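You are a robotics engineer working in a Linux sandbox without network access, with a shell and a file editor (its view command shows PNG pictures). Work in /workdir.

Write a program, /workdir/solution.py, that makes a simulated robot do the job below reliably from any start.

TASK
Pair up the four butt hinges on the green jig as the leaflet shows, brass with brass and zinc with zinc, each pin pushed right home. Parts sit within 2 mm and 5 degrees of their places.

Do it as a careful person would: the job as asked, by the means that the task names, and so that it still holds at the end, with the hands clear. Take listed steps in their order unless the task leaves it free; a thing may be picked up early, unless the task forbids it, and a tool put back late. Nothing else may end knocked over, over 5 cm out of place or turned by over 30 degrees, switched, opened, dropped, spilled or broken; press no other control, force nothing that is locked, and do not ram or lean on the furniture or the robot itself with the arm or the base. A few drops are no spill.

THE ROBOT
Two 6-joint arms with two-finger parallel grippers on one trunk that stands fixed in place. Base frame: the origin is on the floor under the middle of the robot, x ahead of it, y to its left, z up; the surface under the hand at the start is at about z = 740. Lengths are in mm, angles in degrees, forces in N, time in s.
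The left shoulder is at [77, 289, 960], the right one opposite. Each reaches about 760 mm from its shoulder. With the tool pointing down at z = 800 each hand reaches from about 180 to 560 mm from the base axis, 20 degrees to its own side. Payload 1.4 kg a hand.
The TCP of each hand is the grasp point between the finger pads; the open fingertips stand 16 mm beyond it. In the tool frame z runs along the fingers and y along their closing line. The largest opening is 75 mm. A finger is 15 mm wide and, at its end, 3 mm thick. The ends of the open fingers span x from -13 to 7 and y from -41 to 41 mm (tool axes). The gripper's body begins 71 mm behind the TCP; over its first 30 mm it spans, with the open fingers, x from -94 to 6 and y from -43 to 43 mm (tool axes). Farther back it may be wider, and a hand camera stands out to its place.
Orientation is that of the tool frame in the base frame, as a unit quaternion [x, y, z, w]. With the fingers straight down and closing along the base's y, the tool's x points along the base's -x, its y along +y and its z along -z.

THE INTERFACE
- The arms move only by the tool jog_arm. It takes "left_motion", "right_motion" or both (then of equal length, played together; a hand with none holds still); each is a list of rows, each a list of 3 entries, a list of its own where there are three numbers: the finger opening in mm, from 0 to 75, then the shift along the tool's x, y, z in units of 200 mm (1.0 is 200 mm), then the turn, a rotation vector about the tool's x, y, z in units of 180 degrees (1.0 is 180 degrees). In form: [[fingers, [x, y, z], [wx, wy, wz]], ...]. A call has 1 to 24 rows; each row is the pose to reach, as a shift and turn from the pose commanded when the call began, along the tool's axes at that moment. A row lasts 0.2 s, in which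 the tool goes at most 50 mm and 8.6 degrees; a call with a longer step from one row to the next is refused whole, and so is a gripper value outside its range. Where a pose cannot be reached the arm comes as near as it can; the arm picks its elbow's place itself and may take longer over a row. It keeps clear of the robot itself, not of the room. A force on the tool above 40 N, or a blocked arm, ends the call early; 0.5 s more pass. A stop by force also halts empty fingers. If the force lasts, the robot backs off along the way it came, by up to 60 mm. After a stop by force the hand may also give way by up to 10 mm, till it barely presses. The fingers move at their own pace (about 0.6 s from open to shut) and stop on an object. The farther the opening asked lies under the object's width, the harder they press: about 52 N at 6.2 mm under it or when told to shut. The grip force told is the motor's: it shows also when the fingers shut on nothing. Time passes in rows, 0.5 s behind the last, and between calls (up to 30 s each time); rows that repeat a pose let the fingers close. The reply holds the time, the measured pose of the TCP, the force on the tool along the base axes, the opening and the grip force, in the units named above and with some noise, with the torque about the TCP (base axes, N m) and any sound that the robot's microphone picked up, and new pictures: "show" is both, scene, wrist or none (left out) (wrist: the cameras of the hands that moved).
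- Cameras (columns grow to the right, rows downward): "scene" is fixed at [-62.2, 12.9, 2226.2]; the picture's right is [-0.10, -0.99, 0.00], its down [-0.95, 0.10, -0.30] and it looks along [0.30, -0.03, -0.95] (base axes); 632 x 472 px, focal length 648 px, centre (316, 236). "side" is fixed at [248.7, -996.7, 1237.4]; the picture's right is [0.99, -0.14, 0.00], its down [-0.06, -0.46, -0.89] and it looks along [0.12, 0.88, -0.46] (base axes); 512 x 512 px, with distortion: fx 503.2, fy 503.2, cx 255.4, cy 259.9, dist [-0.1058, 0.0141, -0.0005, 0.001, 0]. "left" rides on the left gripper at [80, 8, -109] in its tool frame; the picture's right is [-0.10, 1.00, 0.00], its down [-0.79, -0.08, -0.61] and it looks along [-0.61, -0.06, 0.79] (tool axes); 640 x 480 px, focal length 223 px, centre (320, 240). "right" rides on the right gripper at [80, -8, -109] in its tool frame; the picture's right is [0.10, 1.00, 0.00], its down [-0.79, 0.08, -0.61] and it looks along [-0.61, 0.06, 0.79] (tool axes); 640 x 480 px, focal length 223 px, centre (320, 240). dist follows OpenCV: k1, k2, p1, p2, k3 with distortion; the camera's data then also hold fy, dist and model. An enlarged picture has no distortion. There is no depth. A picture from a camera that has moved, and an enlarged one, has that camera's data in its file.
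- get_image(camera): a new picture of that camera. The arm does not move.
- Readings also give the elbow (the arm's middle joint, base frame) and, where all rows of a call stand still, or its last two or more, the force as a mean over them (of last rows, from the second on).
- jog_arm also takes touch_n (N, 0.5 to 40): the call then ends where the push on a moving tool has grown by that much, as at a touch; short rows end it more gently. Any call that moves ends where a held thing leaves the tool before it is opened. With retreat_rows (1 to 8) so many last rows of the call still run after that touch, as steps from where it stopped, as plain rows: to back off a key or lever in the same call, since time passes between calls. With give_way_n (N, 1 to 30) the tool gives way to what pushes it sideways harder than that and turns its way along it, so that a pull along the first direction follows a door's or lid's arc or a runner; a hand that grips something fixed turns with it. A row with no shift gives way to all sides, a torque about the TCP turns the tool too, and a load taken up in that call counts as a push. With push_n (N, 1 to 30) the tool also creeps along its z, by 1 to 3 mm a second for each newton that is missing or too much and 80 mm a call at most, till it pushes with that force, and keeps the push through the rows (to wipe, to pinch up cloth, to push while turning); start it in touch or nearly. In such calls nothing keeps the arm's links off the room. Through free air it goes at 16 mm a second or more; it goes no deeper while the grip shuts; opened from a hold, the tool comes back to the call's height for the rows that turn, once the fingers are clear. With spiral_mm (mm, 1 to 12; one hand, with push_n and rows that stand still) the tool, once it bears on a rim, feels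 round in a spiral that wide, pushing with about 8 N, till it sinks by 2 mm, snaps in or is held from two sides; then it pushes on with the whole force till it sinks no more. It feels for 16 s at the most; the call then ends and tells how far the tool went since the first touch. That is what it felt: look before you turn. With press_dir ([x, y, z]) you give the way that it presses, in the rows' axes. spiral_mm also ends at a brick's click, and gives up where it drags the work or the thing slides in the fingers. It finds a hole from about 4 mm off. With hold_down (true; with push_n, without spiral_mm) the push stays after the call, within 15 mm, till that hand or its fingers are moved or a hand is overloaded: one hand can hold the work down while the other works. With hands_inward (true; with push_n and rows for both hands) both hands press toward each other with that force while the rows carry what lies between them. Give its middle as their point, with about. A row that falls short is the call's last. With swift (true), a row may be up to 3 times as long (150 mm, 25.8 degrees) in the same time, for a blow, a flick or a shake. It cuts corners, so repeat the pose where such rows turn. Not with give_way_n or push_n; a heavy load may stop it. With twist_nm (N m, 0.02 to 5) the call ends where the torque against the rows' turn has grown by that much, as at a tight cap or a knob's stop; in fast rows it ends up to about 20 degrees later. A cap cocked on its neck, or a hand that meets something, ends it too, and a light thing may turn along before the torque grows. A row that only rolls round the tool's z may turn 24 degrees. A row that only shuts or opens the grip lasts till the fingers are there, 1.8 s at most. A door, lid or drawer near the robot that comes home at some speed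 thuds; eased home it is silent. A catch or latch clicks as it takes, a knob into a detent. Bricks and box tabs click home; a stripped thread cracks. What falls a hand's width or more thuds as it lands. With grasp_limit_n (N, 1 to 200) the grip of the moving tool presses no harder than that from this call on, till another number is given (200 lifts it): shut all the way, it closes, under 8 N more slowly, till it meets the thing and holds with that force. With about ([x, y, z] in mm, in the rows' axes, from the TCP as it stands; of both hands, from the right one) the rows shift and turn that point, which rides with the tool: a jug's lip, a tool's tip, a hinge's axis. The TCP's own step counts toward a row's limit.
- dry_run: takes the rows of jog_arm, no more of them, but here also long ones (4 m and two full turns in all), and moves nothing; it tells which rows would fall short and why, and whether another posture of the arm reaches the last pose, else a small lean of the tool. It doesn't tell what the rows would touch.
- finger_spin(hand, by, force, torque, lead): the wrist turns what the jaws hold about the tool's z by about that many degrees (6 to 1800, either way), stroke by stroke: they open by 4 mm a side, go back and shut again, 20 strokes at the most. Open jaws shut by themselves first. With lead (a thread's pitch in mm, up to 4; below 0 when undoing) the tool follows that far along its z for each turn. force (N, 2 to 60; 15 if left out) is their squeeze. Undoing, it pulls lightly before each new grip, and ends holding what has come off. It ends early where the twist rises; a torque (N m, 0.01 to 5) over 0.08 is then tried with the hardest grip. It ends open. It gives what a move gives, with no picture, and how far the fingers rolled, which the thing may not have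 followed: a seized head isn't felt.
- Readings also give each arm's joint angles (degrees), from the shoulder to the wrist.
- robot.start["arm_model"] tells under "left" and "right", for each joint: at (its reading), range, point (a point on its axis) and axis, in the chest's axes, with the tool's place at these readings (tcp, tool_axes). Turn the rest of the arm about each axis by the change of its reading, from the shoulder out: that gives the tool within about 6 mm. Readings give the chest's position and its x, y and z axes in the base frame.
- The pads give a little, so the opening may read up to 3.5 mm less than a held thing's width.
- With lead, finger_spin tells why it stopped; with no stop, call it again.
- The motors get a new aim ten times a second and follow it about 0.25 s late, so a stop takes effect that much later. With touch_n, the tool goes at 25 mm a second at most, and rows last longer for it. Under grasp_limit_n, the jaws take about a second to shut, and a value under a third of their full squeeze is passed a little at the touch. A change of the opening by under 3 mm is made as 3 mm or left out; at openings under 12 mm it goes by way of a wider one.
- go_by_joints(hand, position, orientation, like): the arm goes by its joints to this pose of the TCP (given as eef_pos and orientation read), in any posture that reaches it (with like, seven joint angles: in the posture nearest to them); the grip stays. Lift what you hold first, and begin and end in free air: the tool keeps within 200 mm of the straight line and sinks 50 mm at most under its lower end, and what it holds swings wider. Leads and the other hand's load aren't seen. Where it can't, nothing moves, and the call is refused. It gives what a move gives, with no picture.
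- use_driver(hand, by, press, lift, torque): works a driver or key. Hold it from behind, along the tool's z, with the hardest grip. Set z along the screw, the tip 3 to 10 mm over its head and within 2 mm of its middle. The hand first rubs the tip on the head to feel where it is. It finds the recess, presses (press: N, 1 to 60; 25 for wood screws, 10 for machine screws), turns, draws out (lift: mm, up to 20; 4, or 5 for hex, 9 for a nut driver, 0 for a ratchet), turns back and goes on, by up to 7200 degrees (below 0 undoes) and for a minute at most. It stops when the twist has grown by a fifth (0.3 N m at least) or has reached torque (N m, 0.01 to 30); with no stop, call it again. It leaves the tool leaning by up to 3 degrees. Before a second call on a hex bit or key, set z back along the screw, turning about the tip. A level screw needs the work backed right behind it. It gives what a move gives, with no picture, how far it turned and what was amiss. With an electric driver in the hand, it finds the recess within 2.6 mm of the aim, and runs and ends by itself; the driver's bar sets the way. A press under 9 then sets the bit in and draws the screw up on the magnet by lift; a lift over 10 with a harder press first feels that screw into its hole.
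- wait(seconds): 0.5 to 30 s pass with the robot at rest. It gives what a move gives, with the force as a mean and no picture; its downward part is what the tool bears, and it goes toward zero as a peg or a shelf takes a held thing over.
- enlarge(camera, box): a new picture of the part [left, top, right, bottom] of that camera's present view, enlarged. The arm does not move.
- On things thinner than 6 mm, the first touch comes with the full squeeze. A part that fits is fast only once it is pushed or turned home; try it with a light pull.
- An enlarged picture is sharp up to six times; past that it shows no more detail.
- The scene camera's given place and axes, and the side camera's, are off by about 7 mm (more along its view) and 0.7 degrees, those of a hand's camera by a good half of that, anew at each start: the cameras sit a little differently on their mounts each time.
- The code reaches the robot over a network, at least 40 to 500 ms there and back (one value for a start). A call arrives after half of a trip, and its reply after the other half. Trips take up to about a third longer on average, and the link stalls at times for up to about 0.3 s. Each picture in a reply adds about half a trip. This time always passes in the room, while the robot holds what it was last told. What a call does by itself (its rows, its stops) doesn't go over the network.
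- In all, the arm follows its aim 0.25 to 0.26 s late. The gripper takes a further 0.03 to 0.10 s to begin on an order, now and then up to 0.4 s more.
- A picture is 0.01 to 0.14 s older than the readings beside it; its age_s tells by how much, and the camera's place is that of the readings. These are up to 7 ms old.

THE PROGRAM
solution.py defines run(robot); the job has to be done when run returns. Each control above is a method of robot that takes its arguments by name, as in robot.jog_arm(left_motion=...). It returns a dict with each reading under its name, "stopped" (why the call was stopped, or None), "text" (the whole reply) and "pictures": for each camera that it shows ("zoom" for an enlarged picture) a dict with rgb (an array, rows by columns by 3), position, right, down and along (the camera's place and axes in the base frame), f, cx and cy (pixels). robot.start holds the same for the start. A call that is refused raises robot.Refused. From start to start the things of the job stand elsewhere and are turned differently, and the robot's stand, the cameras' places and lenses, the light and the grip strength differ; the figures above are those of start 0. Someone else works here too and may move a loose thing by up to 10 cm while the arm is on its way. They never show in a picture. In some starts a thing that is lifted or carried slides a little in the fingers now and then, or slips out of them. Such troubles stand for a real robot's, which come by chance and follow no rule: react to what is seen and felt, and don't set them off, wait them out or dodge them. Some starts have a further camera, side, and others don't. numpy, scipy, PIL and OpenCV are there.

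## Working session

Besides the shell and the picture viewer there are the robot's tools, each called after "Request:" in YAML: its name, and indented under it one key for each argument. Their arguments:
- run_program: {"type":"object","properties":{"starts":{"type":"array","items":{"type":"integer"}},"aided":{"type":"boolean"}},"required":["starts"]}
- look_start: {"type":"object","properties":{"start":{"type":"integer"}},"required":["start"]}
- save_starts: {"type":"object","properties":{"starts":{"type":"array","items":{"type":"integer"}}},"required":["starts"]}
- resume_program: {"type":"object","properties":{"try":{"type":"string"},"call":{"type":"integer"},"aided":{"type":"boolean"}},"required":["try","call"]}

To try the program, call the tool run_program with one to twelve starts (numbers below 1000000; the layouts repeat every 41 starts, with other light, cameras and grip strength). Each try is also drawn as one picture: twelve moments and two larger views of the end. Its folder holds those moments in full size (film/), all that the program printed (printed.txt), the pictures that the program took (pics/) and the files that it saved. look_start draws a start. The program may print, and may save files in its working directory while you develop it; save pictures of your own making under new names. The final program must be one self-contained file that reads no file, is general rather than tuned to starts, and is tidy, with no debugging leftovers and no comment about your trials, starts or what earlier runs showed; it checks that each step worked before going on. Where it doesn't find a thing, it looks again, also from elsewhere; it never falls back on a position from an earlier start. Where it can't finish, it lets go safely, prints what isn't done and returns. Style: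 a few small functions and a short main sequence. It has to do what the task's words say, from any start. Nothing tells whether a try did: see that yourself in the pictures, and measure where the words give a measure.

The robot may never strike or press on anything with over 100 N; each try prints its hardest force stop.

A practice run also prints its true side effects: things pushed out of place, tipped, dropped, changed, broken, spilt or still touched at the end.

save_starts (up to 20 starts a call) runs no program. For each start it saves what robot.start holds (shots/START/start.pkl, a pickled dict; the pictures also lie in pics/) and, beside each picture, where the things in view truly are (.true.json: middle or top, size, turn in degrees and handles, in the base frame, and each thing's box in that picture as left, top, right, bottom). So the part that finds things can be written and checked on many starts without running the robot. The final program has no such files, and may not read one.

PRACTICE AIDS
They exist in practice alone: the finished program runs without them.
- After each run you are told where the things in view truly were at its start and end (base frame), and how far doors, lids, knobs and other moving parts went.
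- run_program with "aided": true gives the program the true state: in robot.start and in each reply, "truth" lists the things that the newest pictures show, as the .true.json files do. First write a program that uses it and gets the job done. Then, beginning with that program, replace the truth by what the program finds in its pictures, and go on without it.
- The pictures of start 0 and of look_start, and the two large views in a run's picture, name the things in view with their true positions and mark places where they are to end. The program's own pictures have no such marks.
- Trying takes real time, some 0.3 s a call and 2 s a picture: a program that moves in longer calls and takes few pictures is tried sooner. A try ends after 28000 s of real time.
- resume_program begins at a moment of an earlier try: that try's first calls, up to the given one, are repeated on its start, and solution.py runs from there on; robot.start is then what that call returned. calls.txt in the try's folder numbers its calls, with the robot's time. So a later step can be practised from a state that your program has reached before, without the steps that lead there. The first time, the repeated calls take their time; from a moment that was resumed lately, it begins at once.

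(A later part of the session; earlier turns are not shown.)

```bash
cd /workdir; cat parts/a_geometry.py parts/b_vision.py
```

```text
"""Pair four butt hinges on the jig: two-knuckle leaves, one-knuckle leaves, then pins.

The parts are found in the scene camera's picture. Near them, models of their edges are fitted to
the hand camera's pictures, and the hand is steered by what it sees, not by the arm's readings.

Lengths are in mm, angles in degrees, and a pose is a 4x4 matrix. A leaf's frame, like the jig's,
has x along the hinge's axis (away from the robot) and its origin under the middle of that axis.
A pin's frame has x toward its tip and its origin on the axis, at the head's shoulder.
"""
from itertools import product

import cv2
import numpy as np
from numpy.linalg import inv, norm
from scipy.spatial import ConvexHull
from scipy.spatial.transform import Rotation

TABLE = 740.0            # height of the bench
JIG_HEIGHT = 30.0
STATION_PITCH = 106.4
PEG_HEIGHT = 5.6
HALF_LENGTH = 38.0       # of a leaf
PLATE = 2.8              # thickness of a leaf
KNUCKLE = 7.2            # radius of a knuckle, and height of the hinge's axis
PIN_LENGTH = 75.0        # from the shoulder to the tip
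PIN_HEAD = 15.6
REST_HEIGHT = 26.0       # of a pin's axis on its rest
FINGERTIP = 16.0         # how far the fingers stand beyond the TCP
HOLES = {"two": [(26, 36.1), (-26, 36.1), (0, 25.1)], "one": [(26, -25.1), (-26, -25.1), (0, -36.1)]}
KNUCKLES = {"two": [(13.0, 38.0), (-38.0, -13.0)], "one": [(-12.5, 12.5)]}


class Trouble(Exception):
    """A step did not work."""


# ---------------------------------------------------------------- poses

def frame(x=0.0, y=0.0, z=0.0, yaw=0.0, pitch=0.0, roll=0.0):
    return rigid(Rotation.from_euler("ZYX", [yaw, pitch, roll], degrees=True).as_matrix(), (x, y, z))


def rigid(rotation, position):
    pose = np.eye(4)
    pose[:3, :3], pose[:3, 3] = rotation, position
    return pose


def spin(vector):
    """The rotation matrix of a rotation vector in radians."""
    return Rotation.from_rotvec(vector).as_matrix()


def turn_of(pose):
    return Rotation.from_matrix(pose[..., :3, :3]).as_rotvec(degrees=True)


def yaw_of(pose):
    return np.degrees(np.arctan2(pose[1, 0], pose[0, 0]))


def apply(pose, points):
    return np.asarray(points, float) @ pose[:3, :3].T + pose[:3, 3]


def apart(a, b):
    """The distance between two poses, seen from above."""
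    return norm(a[:2, 3] - b[:2, 3])


# ---------------------------------------------------------------- shapes

def line(a, b, step=2.0, face=(0, 0, 0)):
    """Edge samples: rows of point, tangent and the normal of a face that has to be in view."""
    a, b = np.array(a, float), np.array(b, float)
    count = max(2, int(norm(b - a) / step))
    points = a + (np.arange(count)[:, None] + 0.5) / count * (b - a)
    return np.hstack([points, np.tile(np.r_[(b - a) / norm(b - a), face], (count, 1))])


def ring(centre, radius, axis, count, face=(0, 0)):
    """Edge samples of a circle about a frame's axis; face has an axial and a radial part."""
    along, u, v = np.roll(np.eye(3), -axis, 0)
    angle = np.arange(count)[:, None] * 2 * np.pi / count
    out = np.cos(angle) * u + np.sin(angle) * v
    return np.hstack([centre + radius * out, np.cross(along, out), face[0] * along + face[1] * out])


def hull(points):
    """A convex solid, as its planes."""
    return np.unique(ConvexHull(points).equations.round(4), axis=0)


def block(*spans):
    return hull(list(product(*spans)))


def barrel(x0, x1, z, radius):
    return hull(np.vstack([ring((x, 0, z), radius, 0, 16)[:, :3] for x in (x0, x1)]))


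class Shape:
    """Sharp edges, cylinders (whose outline depends on the view) and solids that hide them."""

    def __init__(self, edges=(), rods=(), solids=()):
        self.edges, self.rods, self.solids = np.vstack([np.zeros((0, 9)), *edges]), list(rods), list(solids)

    def __add__(self, other):
        return Shape([self.edges, other.edges], self.rods + other.rods, self.solids + other.solids)

    def at(self, pose):
        edges = (self.edges.reshape(-1, 3) @ pose[:3, :3].T).reshape(-1, 9)
        edges[:, :3] += pose[:3, 3]
        rods = [(apply(pose, a), apply(pose, b), radius) for a, b, radius in self.rods]
        return Shape([edges], rods, [planes @ inv(pose) for planes in self.solids])

    def contains(self, points, margin=0.0):
        inside = [(points @ p[:, :3].T + p[:, 3] < margin).all(-1) for p in self.solids]
        return np.any([np.zeros(points.shape[:-1], bool)] + inside, 0)

    def hides(self, points, eye, margin):
        hidden = np.zeros(len(points), bool)
        for planes in self.solids:
            near, far = (p @ planes[:, :3].T + planes[:, 3] - margin for p in (eye, points))
            cut = near / np.where(near == far, 1e-9, near - far)
            enter = np.where(near > 0, np.where(far < 0, cut, 2), 0).max(1)
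            hidden |= enter < np.where((near <= 0) & (far > 0), cut, 1).min(1)
        return hidden

    def outline(self, eye):
        """The edge samples that can be seen from the eye."""
        edges = [self.edges]
        for a, b, radius in self.rods:
            along = np.subtract(b, a) / norm(np.subtract(b, a))
            toward = eye - a - along * (along @ (eye - a))
            cos = min(radius / norm(toward), 1.0)
            for sin in (np.sqrt(1 - cos ** 2), -np.sqrt(1 - cos ** 2)):
                side = radius / norm(toward) * (cos * toward + sin * np.cross(along, toward))
                edges.append(line(a + side, b + side))
        edges = np.vstack(edges)
        edges = edges[((eye - edges[:, :3]) * edges[:, 6:]).sum(1) >= 0]
        return edges[~self.hides(edges[:, :3], eye, -0.3)]


def leaf_shape(kind):
    side = 1 if kind == "two" else -1
    inner, outer, top, end = 8.5 * side, 46.1 * side, PLATE - 0.6, HALF_LENGTH
    edges = [line((1 - end, outer, top), (end - 1, outer, top))]
    edges += [line((x, inner + side, top), (x, outer - side, top)) for x in (-end, end)]
    for x0, x1 in KNUCKLES["one" if kind == "two" else "two"]:
        edges.append(line((x0 + 1, inner, top), (x1 - 1, inner, top)))
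    for x, y in HOLES[kind]:
        edges += [ring((x, y, PLATE), 4.0, 2, 20), ring((x, y, PLATE - 1.45), 2.7, 2, 16, (0.7, -0.72))]
    rods, solids = [], [block((-end, end), (inner, outer), (0, PLATE - 1.3))]
    for x0, x1 in KNUCKLES[kind]:
        rods.append(((x0 + 1, 0, KNUCKLE), (x1 - 1, 0, KNUCKLE), KNUCKLE + 0.1))
        solids.append(barrel(x0 + 0.7, x1 - 0.7, KNUCKLE, KNUCKLE))
        for x, out in ((x0, -1), (x1, 1)):
            edges += [ring((x - 0.7 * out, 0, KNUCKLE), KNUCKLE + 0.1, 0, 24, (0, 1)),
                      ring((x, 0, KNUCKLE), KNUCKLE - 0.6, 0, 24, (out, 0))]
    return Shape(edges, rods, solids)


def pin_shape():
    edges = [ring((-PIN_HEAD, 0, 0), 4.0, 0, 20), ring((-12.5, 0, 0), 7.0, 0, 32),
             ring((0, 0, 0), 7.0, 0, 32), ring((PIN_LENGTH - 0.4, 0, 0), 2.3, 0, 16, (1, 1))]
    rods = [((-12.5, 0, 0), (0, 0, 0), 7.0), ((1, 0, 0), (70, 0, 0), 4.0)]
    return Shape(edges, rods, [barrel(-PIN_HEAD, 0, 0, 4), barrel(-12.5, 0, 0, 7), barrel(0, 70, 0, 4)])


def station(number):
    """A hinge's place in the jig's frame, counted from the left."""
    return frame(y=(1.5 - number) * STATION_PITCH)


def jig_shape():
    front, fence, back, top, end = -38.0, 42.4, 53.9, 13.2, 212.7
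    edges = [line((x, -end, z), (x, end, z), 4) for x, z in ((front, 0), (fence, top), (back, top))]
    for y in (-end, end):
        edges += [line((front, y, 0), (fence, y, 0)), line((fence, y, top), (back, y, top))]
    for number, (x, y) in product(range(4), HOLES["two"][:2] + HOLES["one"][:2]):
        y += station(number)[1, 3]
        edges += [ring((x, y, 3.9), 2.6, 2, 20, (0.7, 0.7)), ring((x, y, PEG_HEIGHT), 1.07, 2, 8)]
    solids = [block((front, back), (-end, end), (-JIG_HEIGHT, 0)), block((fence, back), (-end, end), (0, top))]
    return Shape(edges, (), solids)


def finger_shape(gap):
    """Both fingers and the gripper's body, in the tool's frame."""
    edges, solids = [], [block((-94, 12), (-50, 50), (-110, -56))]
    for side in (1, -1):
        def at(x, thickness, z):
            return x, side * (gap / 2 + thickness), z
        edges += [line(at(6, 2.8, 15), at(6, 7.4, -10.9), 1.5), line(at(6, 7.4, -10.9), at(6, 12.1, -22), 1.5),
                  line(at(6, 0.4, 16), at(6, 1.6, 16), 0.3), line(at(4, 0, 16), at(-4, 0, 16), 1),
                  line(at(-9.2, 0, 14), at(-27.3, 0.7, -8), 1.5)]
        root = [at(6, 0, -58), at(-75, 0, -58), at(-27, 0, -9), at(6, 0, -11), at(6, 7.4, -11)]
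        solids += [hull(root + [at(6, 26, -58), at(6, 25, -48), at(-70, 8, -58)]),
                   hull(root[2:] + [at(x, thickness, 16) for x in (6, -7) for thickness in (0, 2.7)])]
    return Shape(edges, (), solids)


SHAPES = {"two": leaf_shape("two"), "one": leaf_shape("one"), "pin": pin_shape()}
JIG = jig_shape()
NOTHING = Shape()


# ---------------------------------------------------------------- seeing

LOOSE = (10, 10, 10, 5, 5, 5)        # how far a fit may stray from its guess: mm along, degrees about x, y, z
FLAT = (10, 10, 0.1, 0.1, 0.1, 5)
SHIFTED = (10, 10, 10, 0.01, 0.01, 0.01)


def camera_pose(picture):
    axes = np.array([picture["right"], picture["down"], picture["along"]]).T
    return rigid(Rotation.from_matrix(axes).as_matrix(), picture["position"])


def lens_of(picture):
    f = picture["f"]
    return np.array([[f, 0, picture["cx"] - 0.5], [0, f, picture["cy"] - 0.5], [0, 0, 1]])


def project(lens, points):
    return points[:, :2] / np.maximum(points[:, 2:], 1) * lens[0, 0] + lens[:2, 2]


def slopes(image):
    return cv2.Sobel(image, -1, 1, 0) / 8, cv2.Sobel(image, -1, 0, 1) / 8


class View:
    """A picture, with the pose of its camera and what is known to stand in the way."""

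    def __init__(self, picture, pose, screen=NOTHING):
        self.rgb, self.lens, self.pose, self.screen = picture["rgb"], lens_of(picture), pose, screen
        self.image = cv2.GaussianBlur(16 * np.sqrt(self.rgb.astype(np.float32) + 10), (0, 0), 0.9)
        self.slopes = slopes(self.image)

    def pixels(self, pose, points):
        return project(self.lens, apply(inv(self.pose) @ pose, points))

    def visible(self, shape, pose, screen):
        """The shape's edge samples that this picture should show."""
        edges = shape.outline((inv(pose) @ self.pose)[:3, 3])
        pixels = self.pixels(pose, edges[:, :3])
        edges = edges[((pixels > 2) & (pixels < np.array(self.rgb.shape[1::-1]) - 3)).all(1)]
        return edges[~(self.screen + screen).hides(apply(pose, edges[:, :3]), self.pose[:3, 3], 0.8)]

    def nearest_edges(self, pose, edges, reach):
        """For each sample: the picture's edge within reach (pixels), its normal and its weight."""
        pixels = self.pixels(pose, edges[:, :3])
        along = self.pixels(pose, edges[:, :3] + 0.1 * edges[:, 3:6]) - pixels
        along /= norm(along, axis=1, keepdims=True) + 1e-9
        normal = along[:, ::-1] * (-1, 1)
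        steps = np.arange(-reach, reach + 0.01, 0.5)
        grid = (pixels[:, None] + steps[:, None] * normal[:, None]).astype(np.float32)
        slope = np.stack([cv2.remap(s, grid, None, cv2.INTER_CUBIC) for s in self.slopes], -1)
        across, lengthwise = (norm(np.einsum("nsck,nk->nsc", slope, d), axis=2) for d in (normal, along))
        before, here, after = across[:, :-2], across[:, 1:-1], across[:, 2:]
        peak = (here >= before) & (here > after) & (here > 2 * lengthwise[:, 1:-1]) & (here > 1.5)
        strength = peak * here / (here + 5)
        best = np.arange(len(edges)), (strength * np.exp(-2 * (steps[1:-1] / reach) ** 2)).argmax(1)
        fine = 0.25 * (before - after)[best] / np.minimum((before - 2 * here + after)[best], -1e-6)
        offset = steps[1:-1][best[1]] + np.clip(fine, -0.5, 0.5)
        return pixels + offset[:, None] * normal, normal, strength[best]

    def fit(self, shape, guess, stray=LOOSE, screen=NOTHING, reaches=(4, 3, 2, 1.5, 1, 0.8, 0.8)):
        """The pose that lays the shape on the picture's edges, and the share of its edges found."""
        pose, stiffness = guess, np.r_[np.ones(3), np.full(3, 57.3)] / stray
        for reach in reaches:
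            edges = self.visible(shape, pose, screen)
            if len(edges) < 20:
                return guess, 0.0
            points = edges[:, :3]
            scale = self.lens[0, 0] / np.median(apply(inv(self.pose) @ pose, points)[:, 2])
            reach = max(reach * scale, 2.5)
            found, normal, strength = self.nearest_edges(pose, edges, reach)
            for _ in range(4):
                seen = inv(self.pose) @ pose
                near = apply(seen, points)
                miss = ((project(self.lens, near) - found) * normal).sum(1)
                pull = np.c_[normal, -(normal * near[:, :2]).sum(1) / near[:, 2]]
                pull = (pull * self.lens[0, 0] / near[:, 2:]) @ seen[:3, :3]
                slope = np.c_[pull, np.cross(points, pull)]
                weighted = slope.T * strength / ((reach / 4) ** 2 + miss ** 2) / 4
                moved = inv(guess) @ pose
                drift = np.r_[moved[:3, 3], np.radians(turn_of(moved))]
                step = -np.linalg.solve(weighted @ slope + np.diag(stiffness ** 2),
                                        weighted @ miss + stiffness ** 2 * drift)
                pose = pose @ rigid(spin(step[3:]), step[:3])
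        return pose, float(np.mean((strength > 0) * np.exp(-(miss / 1.2) ** 2)))

    def directions(self, plane, half, cell):
        """The picture's edge directions (as doubled angles) on a square of a frame's x-y plane."""
        to_plane = np.array([[cell / 2, 0, -half], [0, cell / 2, -half], [0, 0, 0], [0, 0, 1]])
        size = 2 * int(2 * half / cell) + 1
        flat = cv2.warpPerspective(self.image, self.lens @ (inv(self.pose) @ plane)[:3] @ to_plane, (size, size),
                                   flags=cv2.INTER_LINEAR | cv2.WARP_INVERSE_MAP, borderMode=cv2.BORDER_REPLICATE)
        dx, dy = slopes(cv2.pyrDown(flat))
        field = np.dstack([(dx * dx - dy * dy).sum(2), (2 * dx * dy).sum(2)])
        return cv2.GaussianBlur(field / ((dx * dx + dy * dy).sum(2)[..., None] + 16), (0, 0), 0.8)

    def search(self, shape, guess, span, yaws, count, screen=NOTHING, cell=1.0):
        """The likeliest poses of a shape, shifted by up to span and turned in its own x-y plane."""
        eye = (inv(guess) @ self.pose)[:3, 3]
        shadows = []
        for yaw in yaws:
            turned = shape.at(frame(yaw=yaw))
            edges = turned.outline(eye) if span > 60 else self.visible(turned, guess, screen)
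            ends = np.stack([edges[:, :3], edges[:, :3] + 0.1 * edges[:, 3:6]])
            ends = (eye + (ends - eye) * eye[2] / (eye[2] - ends[..., 2:]))[..., :2]
            shadows.append((ends[0] / cell, 2 * np.arctan2(*(ends[1] - ends[0]).T[::-1]) + np.pi))
        size = int(max(np.abs(points).max(initial=0) for points, _ in shadows)) + 2
        shifts = int(span / cell)
        field = self.directions(guess, (shifts + size) * cell, cell)
        scores = []
        for points, angle in shadows:
            template = np.zeros((2 * size + 1, 2 * size + 1, 2), np.float32)
            np.add.at(template, tuple(np.rint(points + size).astype(int).T[::-1]), np.c_[np.cos(angle), np.sin(angle)])
            scores.append(cv2.matchTemplate(field, template, cv2.TM_CCORR) / max(len(points), 20))
        best, which, poses = np.max(scores, 0), np.argmax(scores, 0), []
        for _ in range(count):
            row, column = np.unravel_index(best.argmax(), best.shape)
            poses.append(guess @ frame((column - shifts) * cell, (row - shifts) * cell, yaw=yaws[which[row, column]]))
            cv2.circle(best, (int(column), int(row)), int(max(3, span / 30) / cell), -1, -1)
        return poses

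    def find(self, shape, guess, span, yaws=(0,), stray=LOOSE, screen=NOTHING):
        """The best fit near a guess, and its score."""
        starts = self.search(shape, guess, span, yaws, 3, screen) + [guess]
        return max((self.fit(shape, start, stray, screen) for start in starts), key=lambda result: result[1])

    def metal(self, kind, pose):
        """Tell brass from zinc by the colour of a part."""
        side = 1 if kind == "two" else -1
        spots = [(x, 0, 4) for x in range(-10, 60, 4)] if kind == "pin" else [
            (x, side * y, PLATE) for x in range(-32, 33, 8) for y in (14, 30, 42)]
        grid = self.pixels(pose, spots).astype(np.float32)[None]
        red, _, blue = np.median(cv2.remap(self.rgb, grid, None, cv2.INTER_LINEAR)[0], 0)
        self.tint = (red - blue) / (red + blue + 1)
        return "brass" if red - blue > 0.2 * (red + blue) else "zinc"


def enlarged(robot, camera, pose, points):
    """An enlarged picture round some points, from a camera that stands at this pose."""
    whole = robot.start["pictures"][camera]
    size = np.array(whole["rgb"].shape[1::-1], float)
    pixels = np.clip(project(lens_of(whole), apply(inv(pose), points)), 0, size)
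    half = size / 2 * np.clip((np.ptp(pixels, axis=0) / size).max(), 1 / 6, 0.99)
    centre = np.clip((pixels.min(0) + pixels.max(0)) / 2, half, size - half)
    box = [int(round(value)) for value in (*(centre - half), *(centre + half))]
    return robot.enlarge(camera=camera, box=box)["pictures"]["zoom"]


def patch(pose, dx, dy):
    """The corners of a rectangle round a pose."""
    return apply(pose, list(product((-dx, dx), (-dy, dy), (0,))))


def overview(robot, pose, dx, dy):
    camera = camera_pose(robot.start["pictures"]["scene"])
    return View(enlarged(robot, "scene", camera, patch(pose, dx, dy)), camera)
```

```bash
cd /workdir; cat parts/c_arm.py
```

```text
# ---------------------------------------------------------------- moving

JOINTS = [0, 1, 3, 4, 5, 6]                                   # the readings that belong to real joints
STIFFNESS = np.array([80, 80, 80, 15, 10, 10]) * 1000.0       # N mm per radian
FRICTION = np.radians([0.4, -0.9, 0.8, 0.6, 0.6, 0.6])        # how far each joint's aim leads before it slips
MARGIN = np.radians([[5, -5], [8, -5], [24, -8], [5, -8], [15, -15], [8, -8]])
DOWN = frame(pitch=180)                                       # fingers down, closing along y


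class Arm:
    """One arm. Its poses are the readings, corrected by the errors that its camera has seen."""

    def __init__(self, robot, side):
        self.robot, self.side, self.sign = robot, side, 1 if side == "left" else -1
        model, chest = robot.start["arm_model"][side], np.array(robot.start["chest position"])
        self.zero, self.limits = (np.radians(model[key])[JOINTS] for key in ("at", "range"))
        self.axes, self.pivots = np.array(model["axis"])[JOINTS], np.array(model["point"])[JOINTS] + chest
        self.axes /= norm(self.axes, axis=1, keepdims=True)
        self.tool = rigid(Rotation.from_matrix(np.array(model["tool_axes"]).T).as_matrix(), model["tcp"] + chest)
        self.twist = np.zeros(3)        # how far the wrist's joints truly stand from their readings
        self.opening = 75.0
        self.read(robot.start)
        self.mount = inv(self.pose) @ camera_pose(robot.start["pictures"][side])
        self.aim = self.joints

    def forward(self, joints):
        """The tool's poses and Jacobians for rows of joint angles."""
        joints = np.atleast_2d(joints)
        pose, axes, pivots = np.tile(np.eye(4), (len(joints), 1, 1)), [], []
        for axis, pivot, angle in zip(self.axes, self.pivots, (joints - self.zero).T):
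            axes.append(pose[:, :3, :3] @ axis)
            pivots.append(pose[:, :3, :3] @ pivot + pose[:, :3, 3])
            step = np.tile(np.eye(4), (len(joints), 1, 1))
            step[:, :3, :3] = spin(angle[:, None] * axis)
            step[:, :3, 3] = pivot - step[:, :3, :3] @ pivot
            pose = pose @ step
        pose = pose @ self.tool
        return pose, np.concatenate([np.cross(axes, pose[:, :3, 3] - pivots), axes], 2).transpose(1, 2, 0)

    def corrected(self, poses, jacobians):
        poses = poses.copy()
        poses[:, :3, :3] = spin(jacobians[:, 3:, 3:] @ self.twist) @ poses[:, :3, :3]
        return poses

    def solve(self, goals, correct=True):
        """Joint angles for some poses, and which of the poses are within easy reach."""
        goals = np.reshape(goals, (-1, 4, 4))
        joints = np.tile(np.radians([0, 40, 85, 50, 90, 0]), (len(goals), 1))
        for _ in range(18):
            poses, jacobians = self.forward(joints)
            poses = self.corrected(poses, jacobians) if correct else poses
            turn = turn_of(goals[:, :3, :3] @ poses[:, :3, :3].transpose(0, 2, 1))
            miss = np.c_[goals[:, :3, 3] - poses[:, :3, 3], np.radians(turn)]
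            step = np.linalg.solve(jacobians + 1e-6 * np.eye(6), miss[..., None])[..., 0]
            joints += step / np.maximum(1, np.abs(step).max(1, keepdims=True) / 0.5)
            joints[:, :5] = np.clip(joints[:, :5], *self.limits[:5].T)
            joints[:, 5] = (joints[:, 5] + np.pi) % (2 * np.pi) - np.pi
        low, high = (self.limits + MARGIN).T
        return joints, (norm(miss, axis=1) < 0.1) & ((joints > low) & (joints < high)).all(1)

    def read(self, reply):
        self.reply = reply
        read = rigid(Rotation.from_quat(reply[self.side + "_orientation"]).as_matrix(), reply[self.side + "_eef_pos"])
        self.gap = reply[self.side + "_finger_gap"]
        self.joints = self.solve(read, correct=False)[0][0]
        self.pose = self.corrected(read[None], self.forward(self.joints)[1])[0]

    def true_up(self, turn):
        """Take in that the hand truly stands turned by this much; return the change of its pose."""
        before = self.pose
        self.twist += np.linalg.solve(self.forward(self.joints)[1][0, 3:, 3:], turn)
        self.read(self.reply)
        return self.pose @ inv(before)

    def play(self, path, **options):
        """Send the aim through some uncorrected poses; False if the arm was stopped."""
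        start = self.forward(self.aim)[0][0]
        for first in range(0, len(path), 24):
            steps = inv(start) @ path[first:first + 24]
            rows = [[self.opening, list(step[:3, 3] / 200), list(turn_of(step) / 180)] for step in steps]
            self.read(self.robot.jog_arm(**{self.side + "_motion": rows}, **options))
            if self.reply["stopped"]:
                self.aim = self.joints
                return False
            start = start @ steps[-1]
        return True

    def move(self, goal, speed=40.0, force=(0, 0, 0), shake=0.0):
        """Go straight to a pose, at up to speed mm a row, and bear on what is there with a force.

        A dying shake at the end frees the joints from their friction, and lets parts slip home.
        """
        end = self.solve(goal)[0][0]
        end = end + self.forward(end)[1][0, :3].T @ force / STIFFNESS
        ends = self.forward([self.aim, end])[0][:, :3, 3]
        count = int(max(norm(ends[1] - ends[0]) / speed, np.degrees(norm(end - self.aim)) / 6)) + 1
        share = np.arange(1, count + 1)[:, None] / count
        path = self.forward(self.aim + share * (end - self.aim))[0]
        path[:, :3, 3] = ends[0] + share * (ends[1] - ends[0])
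        if shake:
            swing = np.linspace(2 * shake, 0, 13) * (-1) ** np.arange(13)
            path = np.concatenate([path, self.forward(end + swing[:, None] * FRICTION)[0]])
        if not self.play(path):
            return False
        self.aim = end + (0.8 * (self.joints - end) if shake and not any(force) else 0)
        return True

    def rise(self, height, speed=15.0):
        self.move(frame(z=max(0.0, height - self.pose[2, 3])) @ self.pose, speed)

    def grip(self, opening):
        self.opening = float(opening)
        self.play(self.forward([self.aim] * 3)[0])

    def park(self):
        self.rise(TABLE + 130, 30)
        self.move(frame(150, 560 * self.sign, TABLE + 200, yaw=65 * self.sign) @ DOWN)

    def look(self, points):
        camera = self.pose @ self.mount
        return View(enlarged(self.robot, self.side, camera, points), camera, finger_shape(self.gap).at(self.pose))
```

Request:
run_program:
  starts: [0,1,2,3,4,5,6,7,8,9,10,11]

```text
start 0: the program ran to its end; ended at 11 s after 7 calls; force stops 0; side effects: none; picture: runs/008_start0/film.png
truly, at the start (base frame, mm): brass two-knuckle leaf middle [309.0, 99.0, 747.0], turned -77.0 degrees; brass one-knuckle leaf middle [333.0, 202.0, 747.0], turned -99.0 degrees; brass hinge pin middle [502.0, 300.0, 766.0], turned -93.0 degrees; brass two-knuckle leaf middle [482.0, 393.0, 747.0], turned -71.0 degrees; brass one-knuckle leaf middle [376.0, 450.0, 747.0], turned -166.0 degrees; brass hinge pin middle [500.0, 250.0, 766.0], turned -93.0 degrees; zinc two-knuckle leaf middle [295.0, -211.0, 747.0], turned -99.0 degrees; zinc one-knuckle leaf middle [257.0, -340.0, 747.0], turned 61.0 degrees; zinc hinge pin middle [559.0, -346.0, 766.0], turned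 -82.0 degrees; zinc two-knuckle leaf middle [366.0, -398.0, 747.0], turned -161.0 degrees; zinc one-knuckle leaf middle [352.0, -530.0, 747.0], turned -44.0 degrees; zinc hinge pin middle [565.0, -395.0, 766.0], turned -82.0 degrees; brass pin rest middle [507.0, 275.0, 753.0], turned -93.0 degrees; butt hinge leaflet middle [704.0, 34.0, 873.0], turned -82.0 degrees; zinc pin rest middle [567.0, -370.0, 753.0], turned -82.0 degrees
truly, at the end (base frame, mm): brass two-knuckle leaf middle [309.0, 99.0, 747.0], turned -77.0 degrees; brass one-knuckle leaf middle [333.0, 202.0, 747.0], turned -99.0 degrees; brass hinge pin middle [502.0, 300.0, 766.0], turned -93.0 degrees; brass two-knuckle leaf middle [482.0, 393.0, 747.0], turned -71.0 degrees; brass one-knuckle leaf middle [376.0, 450.0, 747.0], turned -166.0 degrees; brass hinge pin middle [500.0, 250.0, 766.0], turned -93.0 degrees; zinc two-knuckle leaf middle [295.0, -211.0, 747.0], turned -99.0 degrees; zinc one-knuckle leaf middle [257.0, -340.0, 747.0], turned 61.0 degrees; zinc hinge pin middle [559.0, -346.0, 766.0], turned -82.0 degrees; zinc two-knuckle leaf middle [366.0, -398.0, 747.0], turned -161.0 degrees; zinc one-knuckle leaf middle [352.0, -530.0, 747.0], turned -44.0 degrees; zinc hinge pin middle [565.0, -395.0, 766.0], turned -82.0 degrees

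start 1: the program ran to its end; ended at 9 s after 7 calls; force stops 0; side effects: none; picture: runs/008_start1/film.png
truly, at the start (base frame, mm): brass two-knuckle leaf middle [327.0, 124.0, 747.0], turned -100.0 degrees; brass one-knuckle leaf middle [334.0, 300.0, 747.0], turned 114.0 degrees; brass hinge pin middle [557.0, 386.0, 766.0], turned -63.0 degrees; brass two-knuckle leaf middle [408.0, 469.0, 747.0], turned -79.0 degrees; brass one-knuckle leaf middle [292.0, 469.0, 747.0], turned 82.0 degrees; brass hinge pin middle [580.0, 342.0, 766.0], turned -63.0 degrees; zinc two-knuckle leaf middle [435.0, -255.0, 747.0], turned 166.0 degrees; zinc one-knuckle leaf middle [308.0, -151.0, 747.0], turned -71.0 degrees; zinc hinge pin middle [550.0, -271.0, 766.0], turned -91.0 degrees; zinc two-knuckle leaf middle [575.0, -416.0, 747.0], turned -86.0 degrees; zinc one-knuckle leaf middle [327.0, -367.0, 747.0], turned 26.0 degrees; zinc hinge pin middle [549.0, -321.0, 766.0], turned -91.0 degrees; zinc pin rest middle [555.0, -296.0, 753.0], turned -91.0 degrees; brass pin rest middle [573.0, 367.0, 753.0], turned -63.0 degrees
truly, at the end (base frame, mm): brass two-knuckle leaf middle [327.0, 124.0, 747.0], turned -100.0 degrees; brass one-knuckle leaf middle [334.0, 300.0, 747.0], turned 114.0 degrees; brass hinge pin middle [557.0, 386.0, 766.0], turned -63.0 degrees; brass two-knuckle leaf middle [408.0, 469.0, 747.0], turned -79.0 degrees; brass one-knuckle leaf middle [292.0, 469.0, 747.0], turned 82.0 degrees; brass hinge pin middle [580.0, 342.0, 766.0], turned -63.0 degrees; zinc two-knuckle leaf middle [435.0, -255.0, 747.0], turned 166.0 degrees; zinc one-knuckle leaf middle [308.0, -151.0, 747.0], turned -71.0 degrees; zinc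 hinge pin middle [550.0, -271.0, 766.0], turned -91.0 degrees; zinc two-knuckle leaf middle [575.0, -416.0, 747.0], turned -86.0 degrees; zinc one-knuckle leaf middle [327.0, -367.0, 747.0], turned 26.0 degrees; zinc hinge pin middle [549.0, -321.0, 766.0], turned -91.0 degrees

start 2: the program ran to its end; ended at 9 s after 7 calls; force stops 0; side effects: none; picture: runs/008_start2/film.png
truly, at the start (base frame, mm): brass two-knuckle leaf middle [479.0, 265.0, 747.0], turned -144.0 degrees; brass one-knuckle leaf middle [404.0, 161.0, 747.0], turned 6.0 degrees; brass hinge pin middle [712.0, 328.0, 766.0], turned -69.0 degrees; brass two-knuckle leaf middle [500.0, 373.0, 747.0], turned 43.0 degrees; brass one-knuckle leaf middle [373.0, 280.0, 747.0], turned -7.0 degrees; brass hinge pin middle [730.0, 281.0, 766.0], turned -69.0 degrees; zinc two-knuckle leaf middle [432.0, -307.0, 747.0], turned 110.0 degrees; zinc one-knuckle leaf middle [376.0, -96.0, 747.0], turned 114.0 degrees; zinc hinge pin middle [625.0, -313.0, 766.0], turned -104.0 degrees; zinc two-knuckle leaf middle [513.0, -476.0, 747.0], turned 7.0 degrees; zinc one-knuckle leaf middle [391.0, -410.0, 747.0], turned -175.0 degrees; zinc hinge pin middle [612.0, -361.0, 766.0], turned -104.0 degrees; zinc pin rest middle [624.0, -338.0, 753.0], turned -104.0 degrees
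truly, at the end (base frame, mm): brass two-knuckle leaf middle [479.0, 265.0, 747.0], turned -144.0 degrees; brass one-knuckle leaf middle [404.0, 161.0, 747.0], turned 6.0 degrees; brass hinge pin middle [712.0, 328.0, 766.0], turned -69.0 degrees; brass two-knuckle leaf middle [500.0, 373.0, 747.0], turned 43.0 degrees; brass one-knuckle leaf middle [373.0, 280.0, 747.0], turned -7.0 degrees; brass hinge pin middle [730.0, 281.0, 766.0], turned -69.0 degrees; zinc two-knuckle leaf middle [432.0, -307.0, 747.0], turned 110.0 degrees; zinc one-knuckle leaf middle [376.0, -96.0, 747.0], turned 114.0 degrees; zinc hinge pin middle [625.0, -313.0, 766.0], turned -104.0 degrees; zinc two-knuckle leaf middle [513.0, -476.0, 747.0], turned 7.0 degrees; zinc one-knuckle leaf middle [391.0, -410.0, 747.0], turned -175.0 degrees; zinc hinge pin middle [612.0, -361.0, 766.0], turned -104.0 degrees

start 3: the program ran to its end; ended at 13 s after 7 calls; force stops 0; side effects: none; picture: runs/008_start3/film.png
truly, at the start (base frame, mm): brass two-knuckle leaf middle [384.0, 165.0, 747.0], turned 134.0 degrees; brass one-knuckle leaf middle [269.0, 65.0, 747.0], turned 105.0 degrees; brass hinge pin middle [548.0, 252.0, 766.0], turned -59.0 degrees; brass two-knuckle leaf middle [411.0, 273.0, 747.0], turned -22.0 degrees; brass one-knuckle leaf middle [264.0, 271.0, 747.0], turned 39.0 degrees; brass hinge pin middle [574.0, 209.0, 766.0], turned -59.0 degrees; zinc two-knuckle leaf middle [386.0, -365.0, 747.0], turned 174.0 degrees; zinc one-knuckle leaf middle [306.0, -228.0, 747.0], turned -4.0 degrees; zinc hinge pin middle [541.0, -369.0, 766.0], turned -89.0 degrees; zinc two-knuckle leaf middle [457.0, -509.0, 747.0], turned -120.0 degrees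; zinc one-knuckle leaf middle [278.0, -385.0, 747.0], turned -54.0 degrees; zinc hinge pin middle [542.0, -419.0, 766.0], turned -89.0 degrees; zinc pin rest middle [547.0, -394.0, 753.0], turned -89.0 degrees; butt hinge leaflet middle [641.0, -104.0, 873.0], turned -80.0 degrees; brass pin rest middle [566.0, 233.0, 753.0], turned -59.0 degrees
truly, at the end (base frame, mm): brass two-knuckle leaf middle [384.0, 165.0, 747.0], turned 134.0 degrees; brass one-knuckle leaf middle [269.0, 65.0, 747.0], turned 105.0 degrees; brass hinge pin middle [548.0, 252.0, 766.0], turned -59.0 degrees; brass two-knuckle leaf middle [411.0, 273.0, 747.0], turned -22.0 degrees; brass one-knuckle leaf middle [264.0, 271.0, 747.0], turned 39.0 degrees; brass hinge pin middle [574.0, 209.0, 766.0], turned -59.0 degrees; zinc two-knuckle leaf middle [386.0, -365.0, 747.0], turned 174.0 degrees; zinc one-knuckle leaf middle [306.0, -228.0, 747.0], turned -4.0 degrees; zinc hinge pin middle [541.0, -369.0, 766.0], turned -89.0 degrees; zinc two-knuckle leaf middle [457.0, -509.0, 747.0], turned -120.0 degrees; zinc one-knuckle leaf middle [278.0, -385.0, 747.0], turned -54.0 degrees; zinc hinge pin middle [542.0, -419.0, 766.0], turned -89.0 degrees

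start 4: the program ran to its end; ended at 10 s after 7 calls; force stops 0; side effects: none; picture: runs/008_start4/film.png
truly, at the start (base frame, mm): brass two-knuckle leaf middle [395.0, 223.0, 747.0], turned -92.0 degrees; brass one-knuckle leaf middle [352.0, 16.0, 747.0], turned -95.0 degrees; brass hinge pin middle [603.0, 294.0, 766.0], turned -100.0 degrees; brass two-knuckle leaf middle [469.0, 319.0, 747.0], turned 166.0 degrees; brass one-knuckle leaf middle [307.0, 323.0, 747.0], turned -84.0 degrees; brass hinge pin middle [594.0, 245.0, 766.0], turned -100.0 degrees; zinc two-knuckle leaf middle [355.0, -212.0, 747.0], turned -82.0 degrees; zinc one-knuckle leaf middle [401.0, -396.0, 747.0], turned -141.0 degrees; zinc hinge pin middle [590.0, -363.0, 766.0], turned -98.0 degrees; zinc two-knuckle leaf middle [506.0, -532.0, 747.0], turned 178.0 degrees; zinc one-knuckle leaf middle [356.0, -536.0, 747.0], turned -135.0 degrees; zinc hinge pin middle [583.0, -412.0, 766.0], turned -98.0 degrees; brass pin rest middle [604.0, 268.0, 753.0], turned -100.0 degrees; zinc pin rest middle [592.0, -388.0, 753.0], turned -98.0 degrees; butt hinge leaflet middle [696.0, -45.0, 873.0], turned -78.0 degrees
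truly, at the end (base frame, mm): brass two-knuckle leaf middle [395.0, 223.0, 747.0], turned -92.0 degrees; brass one-knuckle leaf middle [352.0, 16.0, 747.0], turned -95.0 degrees; brass hinge pin middle [603.0, 294.0, 766.0], turned -100.0 degrees; brass two-knuckle leaf middle [469.0, 319.0, 747.0], turned 166.0 degrees; brass one-knuckle leaf middle [307.0, 323.0, 747.0], turned -84.0 degrees; brass hinge pin middle [594.0, 245.0, 766.0], turned -100.0 degrees; zinc two-knuckle leaf middle [355.0, -212.0, 747.0], turned -82.0 degrees; zinc one-knuckle leaf middle [401.0, -396.0, 747.0], turned -141.0 degrees; zinc hinge pin middle [590.0, -363.0, 766.0], turned -98.0 degrees; zinc two-knuckle leaf middle [506.0, -532.0, 747.0], turned 178.0 degrees; zinc one-knuckle leaf middle [356.0, -536.0, 747.0], turned -135.0 degrees; zinc hinge pin middle [583.0, -412.0, 766.0], turned -98.0 degrees

start 5: the program ran to its end; ended at 13 s after 7 calls; force stops 0; side effects: none; picture: runs/008_start5/film.png
truly, at the start (base frame, mm): brass two-knuckle leaf middle [525.0, 339.0, 747.0], turned 175.0 degrees; brass one-knuckle leaf middle [359.0, 164.0, 747.0], turned 102.0 degrees; brass hinge pin middle [657.0, 408.0, 766.0], turned -120.0 degrees; brass two-knuckle leaf middle [425.0, 365.0, 747.0], turned -92.0 degrees; brass one-knuckle leaf middle [420.0, 461.0, 747.0], turned 30.0 degrees; brass hinge pin middle [632.0, 365.0, 766.0], turned -120.0 degrees; zinc two-knuckle leaf middle [413.0, -215.0, 747.0], turned -103.0 degrees; zinc one-knuckle leaf middle [365.0, -62.0, 747.0], turned 72.0 degrees; zinc hinge pin middle [563.0, -267.0, 766.0], turned -108.0 degrees; zinc two-knuckle leaf middle [440.0, -327.0, 747.0], turned 86.0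 degrees; zinc one-knuckle leaf middle [307.0, -328.0, 747.0], turned -84.0 degrees; zinc hinge pin middle [547.0, -315.0, 766.0], turned -108.0 degrees; zinc pin rest middle [560.0, -293.0, 753.0], turned -108.0 degrees; brass pin rest middle [649.0, 384.0, 753.0], turned -120.0 degrees
truly, at the end (base frame, mm): brass two-knuckle leaf middle [525.0, 339.0, 747.0], turned 175.0 degrees; brass one-knuckle leaf middle [359.0, 164.0, 747.0], turned 102.0 degrees; brass hinge pin middle [657.0, 408.0, 766.0], turned -120.0 degrees; brass two-knuckle leaf middle [425.0, 365.0, 747.0], turned -92.0 degrees; brass one-knuckle leaf middle [420.0, 461.0, 747.0], turned 30.0 degrees; brass hinge pin middle [632.0, 365.0, 766.0], turned -120.0 degrees; zinc two-knuckle leaf middle [413.0, -215.0, 747.0], turned -103.0 degrees; zinc one-knuckle leaf middle [365.0, -62.0, 747.0], turned 72.0 degrees; zinc hinge pin middle [563.0, -267.0, 766.0], turned -108.0 degrees; zinc two-knuckle leaf middle [440.0, -327.0, 747.0], turned 86.0 degrees; zinc one-knuckle leaf middle [307.0, -328.0, 747.0], turned -84.0 degrees; zinc hinge pin middle [547.0, -315.0, 766.0], turned -108.0 degrees

start 6: the program ran to its end; ended at 10 s after 7 calls; force stops 0; side effects: none; picture: runs/008_start6/film.png
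truly, at the start (base frame, mm): brass two-knuckle leaf middle [385.0, 171.0, 747.0], turned -71.0 degrees; brass one-knuckle leaf middle [276.0, 45.0, 747.0], turned 112.0 degrees; brass hinge pin middle [525.0, 290.0, 766.0], turned -98.0 degrees; brass two-knuckle leaf middle [365.0, 328.0, 747.0], turned -174.0 degrees; brass one-knuckle leaf middle [285.0, 168.0, 747.0], turned -92.0 degrees; brass hinge pin middle [518.0, 240.0, 766.0], turned -98.0 degrees; zinc two-knuckle leaf middle [379.0, -421.0, 747.0], turned 71.0 degrees; zinc one-knuckle leaf middle [326.0, -168.0, 747.0], turned 6.0 degrees; zinc hinge pin middle [561.0, -347.0, 766.0], turned -92.0 degrees; zinc two-knuckle leaf middle [388.0, -552.0, 747.0], turned -3.0 degrees; zinc one-knuckle leaf middle [281.0, -540.0, 747.0], turned -48.0 degrees; zinc hinge pin middle [559.0, -397.0, 766.0], turned -92.0 degrees; brass pin rest middle [527.0, 264.0, 753.0], turned -98.0 degrees; zinc pin rest middle [566.0, -372.0, 753.0], turned -92.0 degrees
truly, at the end (base frame, mm): brass two-knuckle leaf middle [385.0, 171.0, 747.0], turned -71.0 degrees; brass one-knuckle leaf middle [276.0, 45.0, 747.0], turned 112.0 degrees; brass hinge pin middle [525.0, 290.0, 766.0], turned -98.0 degrees; brass two-knuckle leaf middle [365.0, 328.0, 747.0], turned -174.0 degrees; brass one-knuckle leaf middle [285.0, 168.0, 747.0], turned -92.0 degrees; brass hinge pin middle [518.0, 240.0, 766.0], turned -98.0 degrees; zinc two-knuckle leaf middle [379.0, -421.0, 747.0], turned 71.0 degrees; zinc one-knuckle leaf middle [326.0, -168.0, 747.0], turned 6.0 degrees; zinc hinge pin middle [561.0, -347.0, 766.0], turned -92.0 degrees; zinc two-knuckle leaf middle [388.0, -552.0, 747.0], turned -3.0 degrees; zinc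 one-knuckle leaf middle [281.0, -540.0, 747.0], turned -48.0 degrees; zinc hinge pin middle [559.0, -397.0, 766.0], turned -92.0 degrees

start 7: the program ran to its end; ended at 8 s after 7 calls; force stops 0; side effects: none; picture: runs/008_start7/film.png
truly, at the start (base frame, mm): brass two-knuckle leaf middle [443.0, 296.0, 747.0], turned 23.0 degrees; brass one-knuckle leaf middle [339.0, 251.0, 747.0], turned -133.0 degrees; brass hinge pin middle [567.0, 384.0, 766.0], turned -61.0 degrees; brass two-knuckle leaf middle [444.0, 509.0, 747.0], turned 161.0 degrees; brass one-knuckle leaf middle [340.0, 396.0, 747.0], turned -96.0 degrees; brass hinge pin middle [591.0, 341.0, 766.0], turned -61.0 degrees; zinc two-knuckle leaf middle [412.0, -78.0, 747.0], turned -86.0 degrees; zinc one-knuckle leaf middle [410.0, -202.0, 747.0], turned 94.0 degrees; zinc hinge pin middle [619.0, -293.0, 766.0], turned -85.0 degrees; zinc two-knuckle leaf middle [489.0, -313.0, 747.0], turned -161.0 degrees; zinc one-knuckle leaf middle [372.0, -291.0, 747.0], turned -78.0 degrees; zinc hinge pin middle [624.0, -343.0, 766.0], turned -85.0 degrees; brass pin rest middle [584.0, 365.0, 753.0], turned -61.0 degrees; zinc pin rest middle [627.0, -317.0, 753.0], turned -85.0 degrees
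truly, at the end (base frame, mm): brass two-knuckle leaf middle [443.0, 296.0, 747.0], turned 23.0 degrees; brass one-knuckle leaf middle [339.0, 251.0, 747.0], turned -133.0 degrees; brass hinge pin middle [567.0, 384.0, 766.0], turned -61.0 degrees; brass two-knuckle leaf middle [444.0, 509.0, 747.0], turned 161.0 degrees; brass one-knuckle leaf middle [340.0, 396.0, 747.0], turned -96.0 degrees; brass hinge pin middle [591.0, 341.0, 766.0], turned -61.0 degrees; zinc two-knuckle leaf middle [412.0, -78.0, 747.0], turned -86.0 degrees; zinc one-knuckle leaf middle [410.0, -202.0, 747.0], turned 94.0 degrees; zinc hinge pin middle [619.0, -293.0, 766.0], turned -85.0 degrees; zinc two-knuckle leaf middle [489.0, -313.0, 747.0], turned -161.0 degrees; zinc one-knuckle leaf middle [372.0, -291.0, 747.0], turned -78.0 degrees; zinc hinge pin middle [624.0, -343.0, 766.0], turned -85.0 degrees

start 8: the program ran to its end; ended at 11 s after 7 calls; force stops 0; side effects: none; picture: runs/008_start8/film.png
truly, at the start (base frame, mm): brass two-knuckle leaf middle [318.0, 194.0, 747.0], turned 97.0 degrees; brass one-knuckle leaf middle [285.0, 329.0, 747.0], turned -153.0 degrees; brass hinge pin middle [515.0, 454.0, 766.0], turned -100.0 degrees; brass two-knuckle leaf middle [405.0, 479.0, 747.0], turned -64.0 degrees; brass one-knuckle leaf middle [278.0, 509.0, 747.0], turned 135.0 degrees; brass hinge pin middle [506.0, 405.0, 766.0], turned -100.0 degrees; zinc two-knuckle leaf middle [361.0, -174.0, 747.0], turned -102.0 degrees; zinc one-knuckle leaf middle [303.0, -19.0, 747.0], turned 96.0 degrees; zinc hinge pin middle [578.0, -200.0, 766.0], turned -122.0 degrees; zinc two-knuckle leaf middle [362.0, -290.0, 747.0], turned -106.0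 degrees; zinc one-knuckle leaf middle [268.0, -278.0, 747.0], turned -174.0 degrees; zinc hinge pin middle [551.0, -242.0, 766.0], turned -122.0 degrees; butt hinge leaflet middle [618.0, 121.0, 873.0], turned -89.0 degrees; zinc pin rest middle [569.0, -224.0, 753.0], turned -122.0 degrees; brass pin rest middle [516.0, 429.0, 753.0], turned -100.0 degrees
truly, at the end (base frame, mm): brass two-knuckle leaf middle [318.0, 194.0, 747.0], turned 97.0 degrees; brass one-knuckle leaf middle [285.0, 329.0, 747.0], turned -153.0 degrees; brass hinge pin middle [515.0, 454.0, 766.0], turned -100.0 degrees; brass two-knuckle leaf middle [405.0, 479.0, 747.0], turned -64.0 degrees; brass one-knuckle leaf middle [278.0, 509.0, 747.0], turned 135.0 degrees; brass hinge pin middle [506.0, 405.0, 766.0], turned -100.0 degrees; zinc two-knuckle leaf middle [361.0, -174.0, 747.0], turned -102.0 degrees; zinc one-knuckle leaf middle [303.0, -19.0, 747.0], turned 96.0 degrees; zinc hinge pin middle [578.0, -200.0, 766.0], turned -122.0 degrees; zinc two-knuckle leaf middle [362.0, -290.0, 747.0], turned -106.0 degrees; zinc one-knuckle leaf middle [268.0, -278.0, 747.0], turned -174.0 degrees; zinc hinge pin middle [551.0, -242.0, 766.0], turned -122.0 degrees; brass pin rest middle [516.0, 429.0, 753.0], turned -100.0 degrees

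start 9: the program ran to its end; ended at 11 s after 7 calls; force stops 0; side effects: none; picture: runs/008_start9/film.png
truly, at the start (base frame, mm): brass two-knuckle leaf middle [502.0, 270.0, 747.0], turned -96.0 degrees; brass one-knuckle leaf middle [406.0, 55.0, 747.0], turned 159.0 degrees; brass hinge pin middle [629.0, 338.0, 766.0], turned -74.0 degrees; brass two-knuckle leaf middle [522.0, 366.0, 747.0], turned 89.0 degrees; brass one-knuckle leaf middle [366.0, 380.0, 747.0], turned -123.0 degrees; brass hinge pin middle [642.0, 289.0, 766.0], turned -74.0 degrees; zinc two-knuckle leaf middle [513.0, -340.0, 747.0], turned -109.0 degrees; zinc one-knuckle leaf middle [378.0, -275.0, 747.0], turned -130.0 degrees; zinc hinge pin middle [656.0, -352.0, 766.0], turned -110.0 degrees; zinc two-knuckle leaf middle [491.0, -439.0, 747.0], turned 23.0 degrees; zinc one-knuckle leaf middle [389.0, -476.0, 747.0], turned -100.0 degrees; zinc hinge pin middle [639.0, -399.0, 766.0], turned -110.0 degrees; zinc pin rest middle [653.0, -377.0, 753.0], turned -110.0 degrees; brass pin rest middle [641.0, 315.0, 753.0], turned -74.0 degrees
truly, at the end (base frame, mm): brass two-knuckle leaf middle [502.0, 270.0, 747.0], turned -96.0 degrees; brass one-knuckle leaf middle [406.0, 55.0, 747.0], turned 159.0 degrees; brass hinge pin middle [629.0, 338.0, 766.0], turned -74.0 degrees; brass two-knuckle leaf middle [522.0, 366.0, 747.0], turned 89.0 degrees; brass one-knuckle leaf middle [366.0, 380.0, 747.0], turned -123.0 degrees; brass hinge pin middle [642.0, 289.0, 766.0], turned -74.0 degrees; zinc two-knuckle leaf middle [513.0, -340.0, 747.0], turned -109.0 degrees; zinc one-knuckle leaf middle [378.0, -275.0, 747.0], turned -130.0 degrees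; zinc hinge pin middle [656.0, -352.0, 766.0], turned -110.0 degrees; zinc two-knuckle leaf middle [491.0, -439.0, 747.0], turned 23.0 degrees; zinc one-knuckle leaf middle [389.0, -476.0, 747.0], turned -100.0 degrees; zinc hinge pin middle [639.0, -399.0, 766.0], turned -110.0 degrees

start 10: the program ran to its end; ended at 8 s after 7 calls; force stops 0; side effects: none; picture: runs/008_start10/film.png
truly, at the start (base frame, mm): brass two-knuckle leaf middle [389.0, 371.0, 747.0], turned 173.0 degrees; brass one-knuckle leaf middle [321.0, 210.0, 747.0], turned -111.0 degrees; brass hinge pin middle [505.0, 378.0, 766.0], turned -83.0 degrees; brass two-knuckle leaf middle [387.0, 472.0, 747.0], turned 99.0 degrees; brass one-knuckle leaf middle [295.0, 363.0, 747.0], turned 177.0 degrees; brass hinge pin middle [511.0, 328.0, 766.0], turned -83.0 degrees; zinc two-knuckle leaf middle [309.0, -129.0, 747.0], turned 108.0 degrees; zinc one-knuckle leaf middle [360.0, -224.0, 747.0], turned -115.0 degrees; zinc hinge pin middle [524.0, -220.0, 766.0], turned -79.0 degrees; zinc two-knuckle leaf middle [374.0, -322.0, 747.0], turned -81.0 degrees; zinc one-knuckle leaf middle [325.0, -415.0, 747.0], turned 115.0 degrees; zinc hinge pin middle [533.0, -269.0, 766.0], turned -79.0 degrees; brass pin rest middle [513.0, 354.0, 753.0], turned -83.0 degrees; zinc pin rest middle [534.0, -243.0, 753.0], turned -79.0 degrees; butt hinge leaflet middle [723.0, 181.0, 873.0], turned -75.0 degrees
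truly, at the end (base frame, mm): brass two-knuckle leaf middle [389.0, 371.0, 747.0], turned 173.0 degrees; brass one-knuckle leaf middle [321.0, 210.0, 747.0], turned -111.0 degrees; brass hinge pin middle [505.0, 378.0, 766.0], turned -83.0 degrees; brass two-knuckle leaf middle [387.0, 472.0, 747.0], turned 99.0 degrees; brass one-knuckle leaf middle [295.0, 363.0, 747.0], turned 177.0 degrees; brass hinge pin middle [511.0, 328.0, 766.0], turned -83.0 degrees; zinc two-knuckle leaf middle [309.0, -129.0, 747.0], turned 108.0 degrees; zinc one-knuckle leaf middle [360.0, -224.0, 747.0], turned -115.0 degrees; zinc hinge pin middle [524.0, -220.0, 766.0], turned -79.0 degrees; zinc two-knuckle leaf middle [374.0, -322.0, 747.0], turned -81.0 degrees; zinc one-knuckle leaf middle [325.0, -415.0, 747.0], turned 115.0 degrees; zinc hinge pin middle [533.0, -269.0, 766.0], turned -79.0 degrees

start 11: the program ran to its end; ended at 12 s after 7 calls; force stops 0; side effects: none; picture: runs/008_start11/film.png
truly, at the start (base frame, mm): brass two-knuckle leaf middle [450.0, 385.0, 747.0], turned -90.0 degrees; brass one-knuckle leaf middle [366.0, 253.0, 747.0], turned -40.0 degrees; brass hinge pin middle [555.0, 461.0, 766.0], turned -73.0 degrees; brass two-knuckle leaf middle [418.0, 483.0, 747.0], turned -23.0 degrees; brass one-knuckle leaf middle [303.0, 490.0, 747.0], turned 178.0 degrees; brass hinge pin middle [570.0, 413.0, 766.0], turned -73.0 degrees; zinc two-knuckle leaf middle [461.0, -198.0, 747.0], turned -96.0 degrees; zinc one-knuckle leaf middle [365.0, -184.0, 747.0], turned -4.0 degrees; zinc hinge pin middle [602.0, -98.0, 766.0], turned -115.0 degrees; zinc two-knuckle leaf middle [466.0, -339.0, 747.0], turned -100.0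 degrees; zinc one-knuckle leaf middle [351.0, -326.0, 747.0], turned -2.0 degrees; zinc hinge pin middle [581.0, -143.0, 766.0], turned -115.0 degrees; zinc pin rest middle [596.0, -123.0, 753.0], turned -115.0 degrees; brass pin rest middle [568.0, 439.0, 753.0], turned -73.0 degrees
truly, at the end (base frame, mm): brass two-knuckle leaf middle [450.0, 385.0, 747.0], turned -90.0 degrees; brass one-knuckle leaf middle [366.0, 253.0, 747.0], turned -40.0 degrees; brass hinge pin middle [555.0, 461.0, 766.0], turned -73.0 degrees; brass two-knuckle leaf middle [418.0, 483.0, 747.0], turned -23.0 degrees; brass one-knuckle leaf middle [303.0, 490.0, 747.0], turned 178.0 degrees; brass hinge pin middle [570.0, 413.0, 766.0], turned -73.0 degrees; zinc two-knuckle leaf middle [461.0, -198.0, 747.0], turned -96.0 degrees; zinc one-knuckle leaf middle [365.0, -184.0, 747.0], turned -4.0 degrees; zinc hinge pin middle [602.0, -98.0, 766.0], turned -115.0 degrees; zinc two-knuckle leaf middle [466.0, -339.0, 747.0], turned -100.0 degrees; zinc one-knuckle leaf middle [351.0, -326.0, 747.0], turned -2.0 degrees; zinc hinge pin middle [581.0, -143.0, 766.0], turned -115.0 degrees
```

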